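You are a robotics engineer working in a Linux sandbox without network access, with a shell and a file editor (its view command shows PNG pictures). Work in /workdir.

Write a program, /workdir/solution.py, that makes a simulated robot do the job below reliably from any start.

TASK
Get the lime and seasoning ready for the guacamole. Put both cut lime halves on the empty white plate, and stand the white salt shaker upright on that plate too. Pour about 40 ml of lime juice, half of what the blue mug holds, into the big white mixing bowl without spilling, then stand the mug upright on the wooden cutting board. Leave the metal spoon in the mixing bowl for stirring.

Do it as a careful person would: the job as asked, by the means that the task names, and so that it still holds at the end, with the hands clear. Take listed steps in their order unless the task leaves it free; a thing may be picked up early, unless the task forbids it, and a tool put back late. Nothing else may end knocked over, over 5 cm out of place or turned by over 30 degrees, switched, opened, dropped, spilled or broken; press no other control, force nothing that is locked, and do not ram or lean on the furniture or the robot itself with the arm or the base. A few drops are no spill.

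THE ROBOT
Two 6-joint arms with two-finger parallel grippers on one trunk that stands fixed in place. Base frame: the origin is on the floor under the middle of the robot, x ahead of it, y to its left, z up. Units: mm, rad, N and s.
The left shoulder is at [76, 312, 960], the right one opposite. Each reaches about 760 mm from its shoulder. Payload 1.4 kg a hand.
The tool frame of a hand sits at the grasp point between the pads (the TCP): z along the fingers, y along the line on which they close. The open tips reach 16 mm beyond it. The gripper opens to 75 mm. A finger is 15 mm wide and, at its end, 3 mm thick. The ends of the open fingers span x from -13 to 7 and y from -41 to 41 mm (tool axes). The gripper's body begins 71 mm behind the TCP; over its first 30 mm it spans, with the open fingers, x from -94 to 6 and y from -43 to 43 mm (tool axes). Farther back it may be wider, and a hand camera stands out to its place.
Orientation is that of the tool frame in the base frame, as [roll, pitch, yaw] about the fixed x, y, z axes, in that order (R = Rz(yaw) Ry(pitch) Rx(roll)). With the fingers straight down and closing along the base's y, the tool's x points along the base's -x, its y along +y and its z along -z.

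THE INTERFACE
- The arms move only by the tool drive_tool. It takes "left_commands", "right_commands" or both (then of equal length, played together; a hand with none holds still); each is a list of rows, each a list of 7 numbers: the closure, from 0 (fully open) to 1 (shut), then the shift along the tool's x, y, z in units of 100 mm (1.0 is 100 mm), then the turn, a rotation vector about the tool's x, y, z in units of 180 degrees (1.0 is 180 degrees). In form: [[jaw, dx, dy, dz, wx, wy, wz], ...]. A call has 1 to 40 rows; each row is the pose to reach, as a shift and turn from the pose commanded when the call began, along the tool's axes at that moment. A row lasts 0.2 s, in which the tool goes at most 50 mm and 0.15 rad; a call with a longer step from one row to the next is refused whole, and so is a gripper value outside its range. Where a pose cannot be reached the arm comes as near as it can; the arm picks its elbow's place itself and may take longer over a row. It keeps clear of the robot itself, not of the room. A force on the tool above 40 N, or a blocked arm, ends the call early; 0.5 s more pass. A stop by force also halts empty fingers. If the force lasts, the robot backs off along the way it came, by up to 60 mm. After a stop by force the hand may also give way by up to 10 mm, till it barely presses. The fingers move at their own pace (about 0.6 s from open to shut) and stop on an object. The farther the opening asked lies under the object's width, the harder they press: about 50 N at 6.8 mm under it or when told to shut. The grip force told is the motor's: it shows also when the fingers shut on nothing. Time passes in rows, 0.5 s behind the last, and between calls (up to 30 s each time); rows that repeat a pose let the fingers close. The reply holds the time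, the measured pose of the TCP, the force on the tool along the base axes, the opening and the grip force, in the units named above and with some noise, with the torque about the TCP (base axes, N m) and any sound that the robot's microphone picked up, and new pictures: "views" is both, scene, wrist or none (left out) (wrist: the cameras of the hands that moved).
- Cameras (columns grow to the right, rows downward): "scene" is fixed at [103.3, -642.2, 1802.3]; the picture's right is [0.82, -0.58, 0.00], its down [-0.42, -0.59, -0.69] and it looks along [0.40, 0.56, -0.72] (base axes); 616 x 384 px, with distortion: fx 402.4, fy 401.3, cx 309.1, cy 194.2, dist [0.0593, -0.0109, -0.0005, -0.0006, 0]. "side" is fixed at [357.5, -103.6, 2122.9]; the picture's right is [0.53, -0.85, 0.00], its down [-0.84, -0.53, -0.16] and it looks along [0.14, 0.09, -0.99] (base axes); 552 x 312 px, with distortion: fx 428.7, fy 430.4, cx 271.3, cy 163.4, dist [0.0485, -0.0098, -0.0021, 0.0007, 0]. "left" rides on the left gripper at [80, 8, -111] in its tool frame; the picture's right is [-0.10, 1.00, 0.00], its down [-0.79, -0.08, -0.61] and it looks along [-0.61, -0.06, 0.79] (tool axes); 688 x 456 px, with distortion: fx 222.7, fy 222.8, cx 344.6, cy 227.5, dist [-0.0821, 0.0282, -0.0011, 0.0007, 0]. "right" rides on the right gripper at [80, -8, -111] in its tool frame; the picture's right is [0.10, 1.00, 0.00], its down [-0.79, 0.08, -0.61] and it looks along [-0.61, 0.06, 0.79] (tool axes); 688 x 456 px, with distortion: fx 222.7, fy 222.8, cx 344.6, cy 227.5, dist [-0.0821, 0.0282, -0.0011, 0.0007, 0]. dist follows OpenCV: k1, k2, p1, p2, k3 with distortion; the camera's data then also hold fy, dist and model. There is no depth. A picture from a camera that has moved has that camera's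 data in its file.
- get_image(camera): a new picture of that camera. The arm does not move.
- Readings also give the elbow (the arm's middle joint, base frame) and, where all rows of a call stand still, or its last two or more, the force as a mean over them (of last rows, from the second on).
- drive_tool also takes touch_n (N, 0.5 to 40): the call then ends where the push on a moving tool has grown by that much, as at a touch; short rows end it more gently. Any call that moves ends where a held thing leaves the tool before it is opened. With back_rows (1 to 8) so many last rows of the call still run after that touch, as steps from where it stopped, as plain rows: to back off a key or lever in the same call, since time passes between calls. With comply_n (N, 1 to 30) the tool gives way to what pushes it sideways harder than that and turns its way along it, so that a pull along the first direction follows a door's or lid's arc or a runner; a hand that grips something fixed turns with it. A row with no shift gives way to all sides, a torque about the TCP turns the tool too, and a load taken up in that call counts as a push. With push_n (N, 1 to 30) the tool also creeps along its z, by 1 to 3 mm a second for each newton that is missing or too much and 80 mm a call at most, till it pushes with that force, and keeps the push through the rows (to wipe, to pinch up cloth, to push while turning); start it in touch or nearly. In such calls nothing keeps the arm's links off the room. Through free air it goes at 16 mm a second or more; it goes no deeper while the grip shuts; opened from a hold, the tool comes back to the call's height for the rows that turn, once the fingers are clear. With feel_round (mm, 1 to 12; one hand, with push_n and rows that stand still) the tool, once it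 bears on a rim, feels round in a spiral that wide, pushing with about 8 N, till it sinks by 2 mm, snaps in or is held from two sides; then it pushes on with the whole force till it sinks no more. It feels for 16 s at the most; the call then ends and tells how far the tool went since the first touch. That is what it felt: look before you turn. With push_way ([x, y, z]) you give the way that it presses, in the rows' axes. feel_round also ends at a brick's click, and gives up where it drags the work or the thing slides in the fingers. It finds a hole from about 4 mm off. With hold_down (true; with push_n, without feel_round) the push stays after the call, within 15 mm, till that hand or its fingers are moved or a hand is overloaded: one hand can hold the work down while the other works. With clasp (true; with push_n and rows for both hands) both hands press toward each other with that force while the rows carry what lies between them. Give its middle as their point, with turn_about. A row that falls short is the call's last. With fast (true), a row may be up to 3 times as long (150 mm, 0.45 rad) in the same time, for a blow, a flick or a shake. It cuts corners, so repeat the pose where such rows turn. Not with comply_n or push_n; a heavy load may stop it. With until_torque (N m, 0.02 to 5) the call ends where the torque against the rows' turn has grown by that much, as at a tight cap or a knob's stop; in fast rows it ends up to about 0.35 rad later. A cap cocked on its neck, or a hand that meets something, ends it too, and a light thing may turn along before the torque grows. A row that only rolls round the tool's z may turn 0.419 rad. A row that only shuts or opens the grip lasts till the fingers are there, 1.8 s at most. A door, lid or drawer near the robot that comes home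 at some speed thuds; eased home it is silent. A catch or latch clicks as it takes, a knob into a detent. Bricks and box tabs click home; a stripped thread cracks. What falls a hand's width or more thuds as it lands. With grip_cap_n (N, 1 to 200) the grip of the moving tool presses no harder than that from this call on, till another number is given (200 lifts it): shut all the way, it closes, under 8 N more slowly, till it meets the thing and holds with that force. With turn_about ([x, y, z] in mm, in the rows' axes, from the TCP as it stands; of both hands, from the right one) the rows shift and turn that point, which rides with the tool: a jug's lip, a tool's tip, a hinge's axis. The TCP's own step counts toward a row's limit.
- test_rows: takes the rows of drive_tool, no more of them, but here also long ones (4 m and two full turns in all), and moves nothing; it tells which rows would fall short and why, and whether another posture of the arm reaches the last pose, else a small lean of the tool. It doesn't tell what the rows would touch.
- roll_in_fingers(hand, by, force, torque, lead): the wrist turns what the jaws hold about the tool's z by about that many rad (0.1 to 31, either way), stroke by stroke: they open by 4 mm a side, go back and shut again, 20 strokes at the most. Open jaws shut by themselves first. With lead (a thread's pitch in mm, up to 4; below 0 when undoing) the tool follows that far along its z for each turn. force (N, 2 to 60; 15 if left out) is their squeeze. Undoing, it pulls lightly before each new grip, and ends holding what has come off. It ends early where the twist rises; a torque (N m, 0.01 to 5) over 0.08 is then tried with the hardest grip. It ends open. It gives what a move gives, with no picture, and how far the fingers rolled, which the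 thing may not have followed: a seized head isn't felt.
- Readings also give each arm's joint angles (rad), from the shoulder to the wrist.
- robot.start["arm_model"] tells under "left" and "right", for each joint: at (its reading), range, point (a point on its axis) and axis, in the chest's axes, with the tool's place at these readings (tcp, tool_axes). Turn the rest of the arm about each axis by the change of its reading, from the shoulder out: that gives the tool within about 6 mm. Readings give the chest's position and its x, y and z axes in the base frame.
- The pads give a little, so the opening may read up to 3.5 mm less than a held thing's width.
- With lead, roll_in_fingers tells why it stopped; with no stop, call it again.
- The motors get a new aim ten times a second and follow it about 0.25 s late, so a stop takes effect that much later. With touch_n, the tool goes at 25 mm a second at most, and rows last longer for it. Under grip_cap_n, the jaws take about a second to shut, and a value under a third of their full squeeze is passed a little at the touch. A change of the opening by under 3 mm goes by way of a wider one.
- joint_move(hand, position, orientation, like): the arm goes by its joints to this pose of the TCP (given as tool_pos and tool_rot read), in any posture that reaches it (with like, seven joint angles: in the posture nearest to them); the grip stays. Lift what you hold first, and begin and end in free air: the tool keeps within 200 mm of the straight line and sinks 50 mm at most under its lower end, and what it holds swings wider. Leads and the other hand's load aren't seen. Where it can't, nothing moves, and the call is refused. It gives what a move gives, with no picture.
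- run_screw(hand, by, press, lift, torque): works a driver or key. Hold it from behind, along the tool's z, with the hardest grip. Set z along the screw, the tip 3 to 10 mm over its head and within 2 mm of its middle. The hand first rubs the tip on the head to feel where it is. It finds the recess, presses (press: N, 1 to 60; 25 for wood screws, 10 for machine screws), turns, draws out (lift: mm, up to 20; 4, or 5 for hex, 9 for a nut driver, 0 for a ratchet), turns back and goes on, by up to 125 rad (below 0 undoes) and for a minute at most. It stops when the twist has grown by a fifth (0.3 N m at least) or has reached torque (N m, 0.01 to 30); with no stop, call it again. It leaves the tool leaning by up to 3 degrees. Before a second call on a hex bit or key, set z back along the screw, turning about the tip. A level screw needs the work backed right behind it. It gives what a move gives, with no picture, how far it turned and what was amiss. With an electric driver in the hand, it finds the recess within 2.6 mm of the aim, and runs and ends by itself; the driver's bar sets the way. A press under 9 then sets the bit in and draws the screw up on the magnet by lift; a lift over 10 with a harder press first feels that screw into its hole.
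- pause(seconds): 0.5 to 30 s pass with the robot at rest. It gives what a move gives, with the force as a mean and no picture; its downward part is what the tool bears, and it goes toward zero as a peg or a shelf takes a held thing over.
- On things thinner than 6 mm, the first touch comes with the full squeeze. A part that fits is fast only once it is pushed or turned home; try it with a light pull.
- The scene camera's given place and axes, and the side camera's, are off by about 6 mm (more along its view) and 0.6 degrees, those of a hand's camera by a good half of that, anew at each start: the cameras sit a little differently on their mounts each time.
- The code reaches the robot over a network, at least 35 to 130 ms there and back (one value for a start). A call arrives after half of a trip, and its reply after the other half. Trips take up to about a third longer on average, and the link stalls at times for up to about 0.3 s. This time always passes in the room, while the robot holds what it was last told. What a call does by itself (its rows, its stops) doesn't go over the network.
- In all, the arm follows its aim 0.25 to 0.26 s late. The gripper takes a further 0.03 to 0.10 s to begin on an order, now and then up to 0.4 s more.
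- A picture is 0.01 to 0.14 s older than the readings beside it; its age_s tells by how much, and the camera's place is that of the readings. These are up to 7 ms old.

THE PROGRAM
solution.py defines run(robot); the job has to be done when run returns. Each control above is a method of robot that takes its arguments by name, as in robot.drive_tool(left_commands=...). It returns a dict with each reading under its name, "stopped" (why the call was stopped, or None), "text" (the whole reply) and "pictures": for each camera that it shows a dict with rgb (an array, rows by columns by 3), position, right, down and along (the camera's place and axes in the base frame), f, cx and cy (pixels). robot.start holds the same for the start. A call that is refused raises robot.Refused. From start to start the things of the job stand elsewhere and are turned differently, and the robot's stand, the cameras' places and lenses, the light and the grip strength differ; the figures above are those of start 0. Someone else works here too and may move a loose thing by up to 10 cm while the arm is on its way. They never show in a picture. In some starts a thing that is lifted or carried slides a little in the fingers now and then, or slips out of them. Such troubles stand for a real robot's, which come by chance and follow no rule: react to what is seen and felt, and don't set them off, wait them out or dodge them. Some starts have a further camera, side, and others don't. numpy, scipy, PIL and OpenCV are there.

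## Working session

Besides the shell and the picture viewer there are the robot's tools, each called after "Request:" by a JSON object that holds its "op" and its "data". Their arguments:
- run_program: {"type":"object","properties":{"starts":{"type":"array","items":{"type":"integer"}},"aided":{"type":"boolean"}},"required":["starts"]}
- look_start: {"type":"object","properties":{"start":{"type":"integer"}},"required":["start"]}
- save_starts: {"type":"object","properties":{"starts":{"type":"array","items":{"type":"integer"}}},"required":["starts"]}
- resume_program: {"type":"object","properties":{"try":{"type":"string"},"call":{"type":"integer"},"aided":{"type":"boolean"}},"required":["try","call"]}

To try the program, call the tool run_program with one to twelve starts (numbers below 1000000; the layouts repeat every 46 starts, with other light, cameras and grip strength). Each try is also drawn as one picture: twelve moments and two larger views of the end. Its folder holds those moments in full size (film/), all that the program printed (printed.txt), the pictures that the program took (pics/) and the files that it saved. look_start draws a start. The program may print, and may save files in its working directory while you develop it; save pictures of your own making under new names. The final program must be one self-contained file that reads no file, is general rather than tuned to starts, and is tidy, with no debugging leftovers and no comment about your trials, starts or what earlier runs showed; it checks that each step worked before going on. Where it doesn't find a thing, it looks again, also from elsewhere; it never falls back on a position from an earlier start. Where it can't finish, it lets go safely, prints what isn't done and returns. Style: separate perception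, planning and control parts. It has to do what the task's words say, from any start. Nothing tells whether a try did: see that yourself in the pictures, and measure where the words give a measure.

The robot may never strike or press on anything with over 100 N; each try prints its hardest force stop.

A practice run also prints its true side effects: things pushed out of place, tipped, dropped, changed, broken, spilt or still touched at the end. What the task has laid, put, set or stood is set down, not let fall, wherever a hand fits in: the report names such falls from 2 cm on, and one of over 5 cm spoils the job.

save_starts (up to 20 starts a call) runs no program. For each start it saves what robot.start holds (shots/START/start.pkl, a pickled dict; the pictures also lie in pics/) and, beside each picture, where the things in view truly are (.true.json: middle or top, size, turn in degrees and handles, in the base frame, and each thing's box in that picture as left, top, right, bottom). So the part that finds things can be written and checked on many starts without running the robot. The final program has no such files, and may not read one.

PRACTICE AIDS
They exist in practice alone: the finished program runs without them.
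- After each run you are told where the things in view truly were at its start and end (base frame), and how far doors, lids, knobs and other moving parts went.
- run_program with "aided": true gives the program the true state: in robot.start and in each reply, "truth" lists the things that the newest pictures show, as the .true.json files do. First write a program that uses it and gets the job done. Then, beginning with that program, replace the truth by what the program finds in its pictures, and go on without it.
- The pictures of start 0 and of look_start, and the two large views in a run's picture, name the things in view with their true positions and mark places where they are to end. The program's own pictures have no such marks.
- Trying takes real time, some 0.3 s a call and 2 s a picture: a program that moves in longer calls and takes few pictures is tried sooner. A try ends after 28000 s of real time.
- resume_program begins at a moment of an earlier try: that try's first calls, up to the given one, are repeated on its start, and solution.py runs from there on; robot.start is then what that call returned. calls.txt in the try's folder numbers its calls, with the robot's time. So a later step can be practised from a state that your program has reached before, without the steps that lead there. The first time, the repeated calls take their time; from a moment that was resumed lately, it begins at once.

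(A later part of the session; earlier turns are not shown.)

```bash
cd /workdir; ls; wc -l src/*.py; cat dev/build.sh; cat dev/hook.py
```

```text
__pycache__
dev
pics
runs
shots
solution.py
src
start0
  356 src/a_geometry.py
  577 src/b_perception.py
  458 src/c_planning.py
  159 src/d_control.py
  406 src/e_job.py
 1956 total
#!/bin/bash
# build.sh [dev files appended]
cd /workdir; cat src/*.py "$@" > solution.py


# ---------------------------------------------------------------- dev hook
import pickle, time, traceback, copy
np.set_printoptions(precision=1, suppress=True, linewidth=200)
LOG = open('log.txt', 'w')
def log(*a): print(*a, file=LOG, flush=True)
def _wrap(cls, name, before=None, after=None):
    old = getattr(cls, name)
    def new(self, *a, **k):
        if before: before(self, *a, **k)
        r = old(self, *a, **k)
        if after: after(self, r, *a, **k)
        return r
    setattr(cls, name, new)
JL = open('joints.pkl', 'wb')
COUNT = dict(calls=0, pics=0)
def _draw(w, v, k=1):
    im = np.ascontiguousarray(np.uint8(np.clip(v.rgb[..., ::-1], 0, 255)))
    z = np.zeros((6, len(w.mean)))
    for m in w.thing_marks(v, {n: z for n in list(w.anchors) + ['camera']}):
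        px, st = v.trace(m.points, m.normals); sc = np.linalg.norm(st, axis=1)
        miss, step = v.find_edges(m.colour, px, unit(st), np.clip(2 * sc, 3, 7))
        for a, o, s, c in zip(px, miss, step, sc):
            im[int(a[1] + .5), int(a[0] + .5)] = (255, 0, 255) if s < .1 else (0, 255, 0) if abs(o) < max(1.5, 1.8 * c) else (0, 0, 255)
    return im
def _pic(self, v, camera):
    COUNT['pics'] += 1; COUNT['calls'] += 1; v.n = COUNT['calls']
def _abs_before(w, v):
    v.before = {h: w.tool(h) for h in HANDS}
    pickle.dump((w.__dict__, v.name, v.raw), open(f'w{v.n:03d}.pkl', 'wb')) if not getattr(v, 'saved', 0) else 0
    v.saved = 1
def _abs(w, fits, v):
    d = twist_between(v.before[v.name], w.tool(v.name)) if v.name in HANDS else np.zeros(6)
    log(f"  see {v.n} {v.name} dtool {d[:3]} {d[3:] / DEG}", ' '.join(f"{n[:3]}:{a:.2f}/{b:.2f}" for n, (a, b) in fits.items()))
    for n, h in w.holders.items():
        if h: log(f"    held {n} foot {w.place(n)} tilt {tilt_of(w.pose(n)) / DEG:.1f} moved {w.mean[w.slots[n]][:3]} {w.mean[w.slots[n]][3:] / DEG}")
    cv2.imwrite(f'v{v.n:03d}.jpg', _draw(w, v), [1, 93])
def _view(v, r, name, picture): v.raw = picture
def _note(b, r, reply):
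    COUNT['reply'] = reply
    if 'truth' in reply and reply['truth']: COUNT['truth'] = reply['truth']
def _send(b, r, h, poses, **k):
    R = COUNT['reply']; t = b.world.tool(h)
    pickle.dump((COUNT['calls'], h, poses, b.world.read[h], R[h + '_joint angles'], b.world.load_of(h), R[h + '_force']), JL); JL.flush()
    log(f"    call {COUNT['calls']} t={R['t']} {h[0]} rows {len(poses)} at {t[:3, 3]} p{np.arccos(-t[2, 2]) / DEG:.0f} lead {(b.aim[h] - b.world.read[h])[:3, 3]} F {R[h + '_force']} w {R[h + '_width']} g {R[h + '_gripper_force']}", k or '')
class _Robot:
    def __init__(s, r): s.r = r; s.start = r.start; s.Refused = r.Refused
    def get_image(s, **k): return s.r.get_image(**k)
    def __getattr__(s, n):
        def f(**k):
            r = getattr(s.r, n)(**k); COUNT['calls'] += 1
            extra = [l for l in r['text'].split('\n') if l.strip() and not l.startswith(('t:', 'left_', 'right_', 'chest', 'truth')) and 'joints allow' not in l and not (l.startswith('Done') and len(l) < 40)]
            extra = [l for l in extra if not l.startswith('stops so far')]
            if r['stopped'] or extra: log('    !!', r['stopped'], ' | '.join(extra)[:400])
            return r
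        return f
_wrap(View, '__init__', None, _view); _wrap(Body, 'picture', None, _pic); _wrap(World, 'absorb', _abs_before, _abs); _wrap(Body, 'note', None, _note); _wrap(Body, 'send', None, _send)
_wrap(Body, 'settle', None, lambda b, r, h, g, *a, **k: log(f"   settled {twist_between(b.world.tool(h), g)[:3]}"))
_wrap(World, 'search', None, lambda w, r, n, *a, **k: log(f"  search {n} {r[0][:3, 3]} yaw {bearing(r[0][:3, 0]) / DEG:.0f} merit {r[1]:.2f}"))
for _n in ('take', 'set_down', 'let_go', 'park', 'survey', 'pour', 'recover', 'lay_spoon', 'hang_spoon'):
    if hasattr(Job, _n): _wrap(Job, _n, (lambda n: lambda j, *a, **k: log(n.upper(), *[x for x in a if isinstance(x, str)], f"cpu {time.process_time():.0f}"))(_n))
def dump(j):
    w = j.world
    for n in w.anchors: log('  world', n, w.place(n), f"yaw {bearing(w.pose(n)[:3, 0]) / DEG:.0f} tilt {tilt_of(w.pose(n)) / DEG:.0f}")
    for h in HANDS: log('  arm', h, w.mean[w.slots[h + ' arm']] / np.r_[[DEG] * 6, 1, 1, 1, [DEG] * 3], 'mount', w.mean[w.slots[h]][:3])

def tr(name):
    return [{k: v for k, v in t.items() if k not in ('box', 'handles', 'name', 'size')} for t in COUNT.get('truth', []) if t.get('name') == name][:1]
_wrap(Body, 'wait', None, lambda b, r, s: log('   WAIT tilt', f"{tilt_of(b.world.pose('mug')) / DEG:.2f}", tr('mug'), tr('mixing bowl')))
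_wrap(Job, 'stand_mug', None, lambda j, r: log('   MUG', tr('mug'), tr('mixing bowl')))
_wrap(Job, 'review', None, lambda j, r: dump(j))
_wrap(Job, 'get_ready', None, lambda j, r: dump(j))
_wrap(World, 'spoon_in_bowl', None, lambda w, r, v: log(f'   SPOONLINE {r:.2f}'))
_wrap(World, 'juice', None, lambda w, r, v: log(f'   JUICE {r[0]:.0f} fit {r[1]:.2f} {v.name}'))
_pm = plan_move
def plan_move(w, n, g):
    m = _pm(w, n, g); log(f'PLAN {n} {m.hand} cost {m.cost:.2f}', 'stop' if m.goal is not g else ''); return m
_print = print
def print(*a, **k):
    if k: return _print(*a, **k)
    log('##', *a); _print(*a)
_run = run
def run(robot):
    try: _run(_Robot(robot))
    except Exception:
        log(traceback.format_exc()); _print(traceback.format_exc()[-400:])
```

```bash
cd /workdir; cat src/e*.py
```

```text
# ======================================================================================
# THE JOB: each step is done, checked, and tried anew where the check fails
# ======================================================================================

TRIES = 5
LIGHT_GRIP = 8.0  # the squeeze at which the mug's handle turns in the fingers
JUICE_TO_KEEP, JUICE_SLACK = 40.0, 8.0
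# The mug's tilt at which it is still safe to carry, at which it is about to pour, and at which half is left.
CARRY_TILT, READY_TILT, HALF_TILT = 48 * DEG, 61 * DEG, 75.7 * DEG
ML_FOR_A_RAD = 4.3 / DEG


class Job:
    def __init__(self, robot):
        self.world = World()
        self.body = Body(robot, self.world)
        self.views = []
        self.last_seen = {}
        self.pour_tilt, self.poured, self.spoon_laid = HALF_TILT, False, False

    # ---- seeing

    def look(self, *cameras, at=()):
        """Take pictures. Search anew for the things looked at, and for others that have moved.

        Tell whether the pictures confirm all the things that were looked at.
        """
        world = self.world
        for name in world.anchors:
            if name in at or world.holders[name]:
                world.unsettle(name)
        self.views = [self.body.picture(camera) for camera in cameras]
        sureness = world.absorb_all(self.views)
        least = dict.fromkeys(sureness, -0.15 if "scene" in cameras else -1.0)
        least.update({name: -0.06 for name in sureness if world.holders[name] in cameras})
        least.update(dict.fromkeys(at, SURE))
        doubted = [name for name in sureness if sureness[name] < least[name]]
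        if doubted:
            more = [*self.body.cameras, *(world.holders[name] for name in doubted if world.holders[name])]
            self.views += [self.body.picture(camera) for camera in more if camera not in cameras]
            for name in doubted:
                if world.holders[name]:
                    world.look_between_fingers(name, self.views)
                else:
                    world.look_for(name, self.views, world.place(name), 130)
            sureness = world.absorb_all(self.views)
        return all(sureness[name] > SURE for name in at)

    def inspect(self, point, slant, nearest, at=()):
        """Look down on a point with a hand's camera, from no nearer than so many mm."""
        move = plan_look(self.world, point, slant, nearest)
        self.make_room(move.hand)
        self.travel(move.hand, move.tool)
        return self.look(move.hand, at=at)

    def survey(self):
        """Find the things that aren't known, from the parked hands and then from above the board."""
        world = self.world
        self.views = [self.body.picture(camera) for camera in (*self.body.cameras, *HANDS)]
        for view in self.views[-2:]:
            if world.opening[view.name] > 70:
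                world.calibrate_mount(view)
        missing = world.survey(self.views)
        for across in (0, -200, 200, -400):
            if missing and "board" in world.anchors:
                fixed = self.views[:len(self.body.cameras)]
                self.inspect(carry(world.pose("board"), [[0, across, BOARD_THICKNESS]])[0], 40 * DEG, 280)
                self.views = fixed + self.views
                missing = world.survey(self.views)

    def lose(self, name):
        self.last_seen[name] = self.world.place(name)
        self.world.forget(name)

    def need(self, *names):
        """Find those of the things that aren't known: where they were last seen, and else anywhere."""
        world = self.world
        if all(name in world.anchors for name in names):
            return
        self.make_room(None)
        self.look(*self.body.cameras, *HANDS)
        for name in names:
            if name not in world.anchors and name in self.last_seen:
                world.look_for(name, self.views, self.last_seen[name], 220)
        if any(name not in world.anchors for name in names):
            self.survey()
        for name in names:
            if name not in world.anchors:
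                raise Trouble(f"the {name} can't be found")

    # ---- moving

    def rise(self):
        """Bring the hands up from wherever they hang, and park them."""
        for hand in HANDS:
            tool = self.world.tool(hand)
            if tool[2, 3] < BOARD_TOP + 60:
                options = hand_pose([tool[0, 3] - 10, tool[1, 3], BOARD_TOP + 60], 0.0, np.arange(10, 60, 5) * DEG)
                slack = self.world.arm(hand).solve(options)[1]
                self.body.slide(hand, options[np.argmax(np.minimum(slack, 5))], 35)
            self.body.slide(hand, PARKED[hand], 35)

    def travel(self, hand, tool):
        if not self.world.load_of(hand):
            self.body.correct_aim(hand)
        self.body.follow(hand, Planner(self.world, hand).route(tool), 22 if self.world.load_of(hand) else 34)
        self.body.settle(hand, tool, 8.0, 2)

    def slide(self, hand, tool, pace, tolerance):
        self.body.slide(hand, tool, pace, keep_bias=True)
        self.body.settle(hand, tool, tolerance)

    def park(self, hand):
        if np.linalg.norm(self.world.tool(hand)[:3, 3] - PARKED[hand][:3, 3]) > 40:
            self.travel(hand, PARKED[hand])

    def make_room(self, hand):
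        for other in HANDS:
            if other != hand and not self.world.load_of(other):
                self.park(other)

    # ---- taking and setting down

    def approach(self, name, hand, tool):
        """Bring the open fingers round a thing, looking twice on the way; tell whether it has stayed for that."""
        world, planned = self.world, self.world.pose(name)
        self.make_room(hand)
        self.body.open(hand, GRIPS[kind_of(name)].opening)
        self.travel(hand, backed_off(tool, HOVER))
        for cameras, distance, tolerance in (((hand, "scene"), 25, 3.0), ((hand,), 0, 1.5)):
            if not self.look(*cameras, at=[name]):
                self.lose(name)
                raise Trouble(f"the {name} isn't where it was")
            moved = twist_between(planned, world.pose(name)) * ([1, 1, 1, 0, 0, not shape_of(name).round])
            aim = nudged(planned, moved) @ inverse(planned) @ tool
            miss = twist_between(tool, aim)
            if np.linalg.norm(miss[:3]) > 14 or np.linalg.norm(miss[3:]) > 15 * DEG:
                self.body.slide(hand, backed_off(tool, HOVER), 14)
                return False
            self.slide(hand, backed_off(aim, distance), 12, tolerance)
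        return True

    def take(self, name, hand):
        world, body, grip = self.world, self.body, GRIPS[kind_of(name)]
        if grip.press:
            body.slide(hand, shift(-grip.press * UP) @ world.tool(hand), 4, keep_bias=True)
        width = body.squeeze(hand, grip.force)
        if not grip.widths[0] < width < grip.widths[1]:
            raise Trouble(f"the fingers shut to {width:.0f} mm on the {name}")
        tool = world.tool(hand)
        hold = inverse(tool) @ world.pose(name)
        world.put_in_hand(name, hand, hold)
        body.weight[hand] = shape_of(name).weight
        body.slide(hand, lifted(tool, HOVER), grip.pace)
        body.weigh(hand)
        body.settle(hand, lifted(tool, HOVER), 8.0, 1)
        self.look(hand)
        if name == "mug" and (not self.look(hand, "scene", at=[name]) or mismatch(hold, world.in_hand(name)) > 50):
            self.put_back(name)
            raise Trouble("the mug has swung in the fingers")

    def aim_at(self, name, goal):
        """What the goal tells for the held thing as it is held now."""
        world = self.world
        aim, cost = goal(Planner(world, world.holders[name]), name, world.in_hand(name))
        if not np.isfinite(cost):
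            raise Trouble(f"there is no place for the {name} in reach")
        return aim

    def touch_down(self, hand, tools):
        """Lower the load along the tool poses of its landing."""
        body = self.body
        body.slide(hand, shift(-2 * UP) @ tools[0], 6, keep_bias=True)
        body.settle(hand, tools[0], 3.0, 2)
        body.unload(hand)
        if len(tools) > 1:
            body.squeeze(hand, LIGHT_GRIP)
            body.follow(hand, self.world.arm(hand).solve(tools)[0], 4)

    def lower(self, name, goal, *support):
        """Bring a held thing to its goal, looking twice on the way; tell its pose there."""
        world, hand = self.world, self.world.holders[name]
        for count in range(4):
            pose = self.aim_at(name, goal)
            hover = lifted(pose @ landing(name, world.in_hand(name))[0], HOVER)
            if count and mismatch(world.tool(hand), hover) < 35:
                break
            self.travel(hand, hover)
            if not self.look(hand, "scene", at=support):
                raise Trouble(f"the {support[0]} isn't under the {name}")
        self.slide(hand, lifted(pose @ landing(name, world.in_hand(name))[0], 20), 12, 3.0)
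        self.look(hand)
        self.touch_down(hand, pose @ landing(name, world.in_hand(name)))
        return pose

    def let_go(self, name, pose):
        hand = self.world.holders[name]
        self.world.put(name, pose, 4.0)
        self.withdraw(hand, GRIPS[kind_of(name)].release)
        if not self.look(hand, at=[name]):
            self.lose(name)
            raise Trouble(f"the {name} isn't where it was set down")

    def set_down(self, name, goal, *support):
        self.let_go(name, self.lower(name, goal, *support))

    def put_back(self, name):
        """Set a thing that has just been lifted straight down again, without turning the hand."""
        world, hand = self.world, self.world.holders[name]
        tools = landing(name, world.in_hand(name), np.pi - tilt_of(world.tool(hand)))
        above = world.tool(hand) @ inverse(tools[0])
        pose = shift(world.grounded(above[:3, 3], name)) @ spin(2, bearing(above[:3, 0]))
        self.touch_down(hand, pose @ tools)
        self.let_go(name, pose)

    def withdraw(self, hand, opening):
        self.body.weight[hand] = 0.0
        self.body.open(hand, opening)
        self.body.slide(hand, backed_off(self.world.tool(hand), HOVER), 14)

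    def fetch(self, name, goal):
        """Take a thing in a way that suits the goal, setting it down on the way where that helps."""
        if self.world.holders[name]:
            self.set_down(name, onto_board)
        for _ in range(6):
            move = plan_move(self.world, name, goal)
            if self.approach(name, move.hand, move.tool):
                self.take(name, move.hand)
                if move.goal is goal:
                    return
                self.set_down(name, move.goal)
        raise Trouble(f"no good hold on the {name} was found")

    # ---- the steps

    def get_ready(self):
        self.rise()
        self.survey()
        self.need("board")

    def put_on_plate(self, name):
        self.need("plate", name)
        if not on_plate(self.world, name):
            self.fetch(name, onto_plate)
            self.set_down(name, onto_plate, "plate")

    def tilt_mug(self, pour, tilt, pace, tolerance):
        world, hand = self.world, self.world.holders["mug"]
        self.slide(hand, pour.pose(tilt) @ inverse(world.in_hand("mug")), pace, tolerance)

    def pour_out(self, pour):
        """Tilt the mug as far as leaves the juice to keep, and back."""
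        world, body, hand = self.world, self.body, self.world.holders["mug"]
        try:
            self.tilt_mug(pour, self.pour_tilt - 2 * DEG, 2.5, 10.0)
            self.look(hand, *body.cameras)
            for _ in range(4):
                short = self.pour_tilt - tilt_of(world.pose("mug"))
                if short > 0.25 * DEG:
                    lip = shift(carry(pour.pose(self.pour_tilt), [MUG_HEIGHT * UP])[0]) @ spin(2, pour.way)
                    body.slide(hand, lip @ spin(1, short) @ inverse(lip) @ world.tool(hand), 2.5, keep_bias=True)
            body.wait(1.0)
        finally:
            self.tilt_mug(pour, READY_TILT, 10, 10.0)

    def juice_left(self):
        """The ml that the scene camera shows in the tilted mug, or NaN where it shows no clear level."""
        self.look(self.world.holders["mug"], *self.body.cameras)
        amount, fit = self.world.juice(self.views[1])
        return amount if fit > 0.7 else np.nan

    def pour(self):
        world = self.world
        self.need("bowl", "mug")
        self.fetch("mug", over_bowl)
        hand = world.holders["mug"]
        for _ in range(3):
            pour, bowl, hold = self.aim_at("mug", over_bowl), world.pose("bowl"), world.in_hand("mug")
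            self.travel(hand, pour.pose(CARRY_TILT) @ inverse(hold))
            seen = self.look(hand, "scene", at=["bowl", "mug"])
            if seen and mismatch(bowl, world.pose("bowl")) < 10 and mismatch(hold, world.in_hand("mug")) < 25:
                break
        else:
            raise Trouble("the mug doesn't come to rest over the bowl")
        self.tilt_mug(pour, READY_TILT, 8, 3.0)
        level_is_clear = abs(self.juice_left() - 2 * JUICE_TO_KEEP) < JUICE_SLACK
        self.pour_out(pour)
        self.poured = True
        excess = self.juice_left() - JUICE_TO_KEEP
        if level_is_clear and excess > JUICE_SLACK:
            self.pour_tilt += (excess - JUICE_SLACK / 2) / ML_FOR_A_RAD
            self.pour_out(pour)
        self.tilt_mug(pour, CARRY_TILT, 10, 10.0)

    def stand_mug(self):
        self.need("mug")
        if not self.world.holders["mug"] and not self.mug_stands():
            self.fetch("mug", onto_board)
        if self.world.holders["mug"]:
            self.set_down("mug", onto_board)

    def lay_spoon(self):
        world = self.world
        self.need("bowl")
        if self.spoon_near_bowl() and self.sees_spoon_in_bowl():
            return
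        self.need("spoon")
        world.leaning_spoon = []
        if not world.holders["spoon"]:
            self.inspect(carry(world.pose("spoon"), [SPOON_NECK])[0], 30 * DEG, 170, at=["spoon"])
        self.fetch("spoon", into_bowl)
        hand = world.holders["spoon"]
        pose = self.lower("spoon", into_bowl, "bowl")
        self.lose("spoon")
        self.withdraw(hand, GRIPS["spoon"].release)
        world.leaning_spoon = [placed(pose, SPOON_SPHERES + [0, 0, 0, 8])]
        if not self.sees_spoon_in_bowl():
            raise Trouble("the spoon doesn't show in the bowl")

    def spoon_near_bowl(self):
        """Whether the spoon is missing and was last seen over the bowl."""
        if "spoon" in self.world.anchors or "spoon" not in self.last_seen:
            return False
        return np.linalg.norm((self.last_seen["spoon"] - self.world.place("bowl"))[:2]) < BOWL_RADIUS + 30

    def sees_spoon_in_bowl(self):
        for slant in (20 * DEG, 55 * DEG):
            self.inspect(self.world.place("bowl") + BOWL_HEIGHT / 2 * UP, slant, 270, at=["bowl"])
            self.spoon_laid = self.world.spoon_in_bowl(self.views[0]) > 0.16
            if self.spoon_laid:
                break
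        return self.spoon_laid

    # ---- what is done

    def mug_stands(self):
        world = self.world
        return "mug" in world.anchors and not world.holders["mug"] and world.on_board(world.place("mug"), 35)

    def steps(self):
        """The steps in their order: what each is for, whether that holds now, and how it is done."""
        world = self.world
        limes = sorted(LIMES, key=lambda name: world.place(name)[0] if name in world.anchors else np.inf)
        return [*((f"the {name} on the plate", on_plate(world, name), partial(self.put_on_plate, name))
                  for name in (*limes, "salt")),
                ("half of the juice in the bowl", self.poured, self.pour),
                ("the mug on the board", self.poured and self.mug_stands(), self.stand_mug),
                ("the spoon in the bowl", self.spoon_laid, self.lay_spoon)]

    def review(self):
        """Clear the hands away, and see whether all is still in its place."""
        self.make_room(None)
        self.look(*self.body.cameras, *HANDS)

    # ---- coping

    def recover(self):
        """Get the hands out of whatever went wrong, and look how things stand."""
        world, body = self.world, self.body
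        for hand in HANDS:
            if world.load_of(hand) and not body.holds(hand):
                self.lose(world.load_of(hand))
            if not world.load_of(hand) and (body.closure[hand] == 1 or world.tool(hand)[2, 3] < BOARD_TOP + 100):
                self.withdraw(hand, min(world.opening[hand] + 25, FULL_OPENING))
        self.look(*body.cameras)

    def attempt(self, step):
        for count in range(TRIES):
            try:
                if count:
                    self.recover()
                return step()
            except Trouble as trouble:
                print("Trouble:", trouble)
        raise Trouble("too many tries have failed")

    def put_away(self):
        for hand in HANDS:
            if self.world.load_of(hand):
                self.set_down(self.world.load_of(hand), onto_board)
        self.make_room(None)

    def work(self):
        self.attempt(self.get_ready)
        for _ in range(16):
            if all(holds for _, holds, _ in self.steps()):
                self.attempt(self.review)
            left = [step for _, holds, step in self.steps() if not holds]
            if not left:
                return
            self.attempt(left[0])
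        raise Trouble("things don't stay in their places")


def run(robot):
    job = Job(robot)
    try:
        job.work()
        print("All is done.")
    except Trouble as trouble:
        print("Giving up:", trouble)
        with contextlib.suppress(Trouble):
            job.attempt(job.put_away)
        print("Not done:", "; ".join(purpose for purpose, holds, _ in job.steps() if not holds))
```

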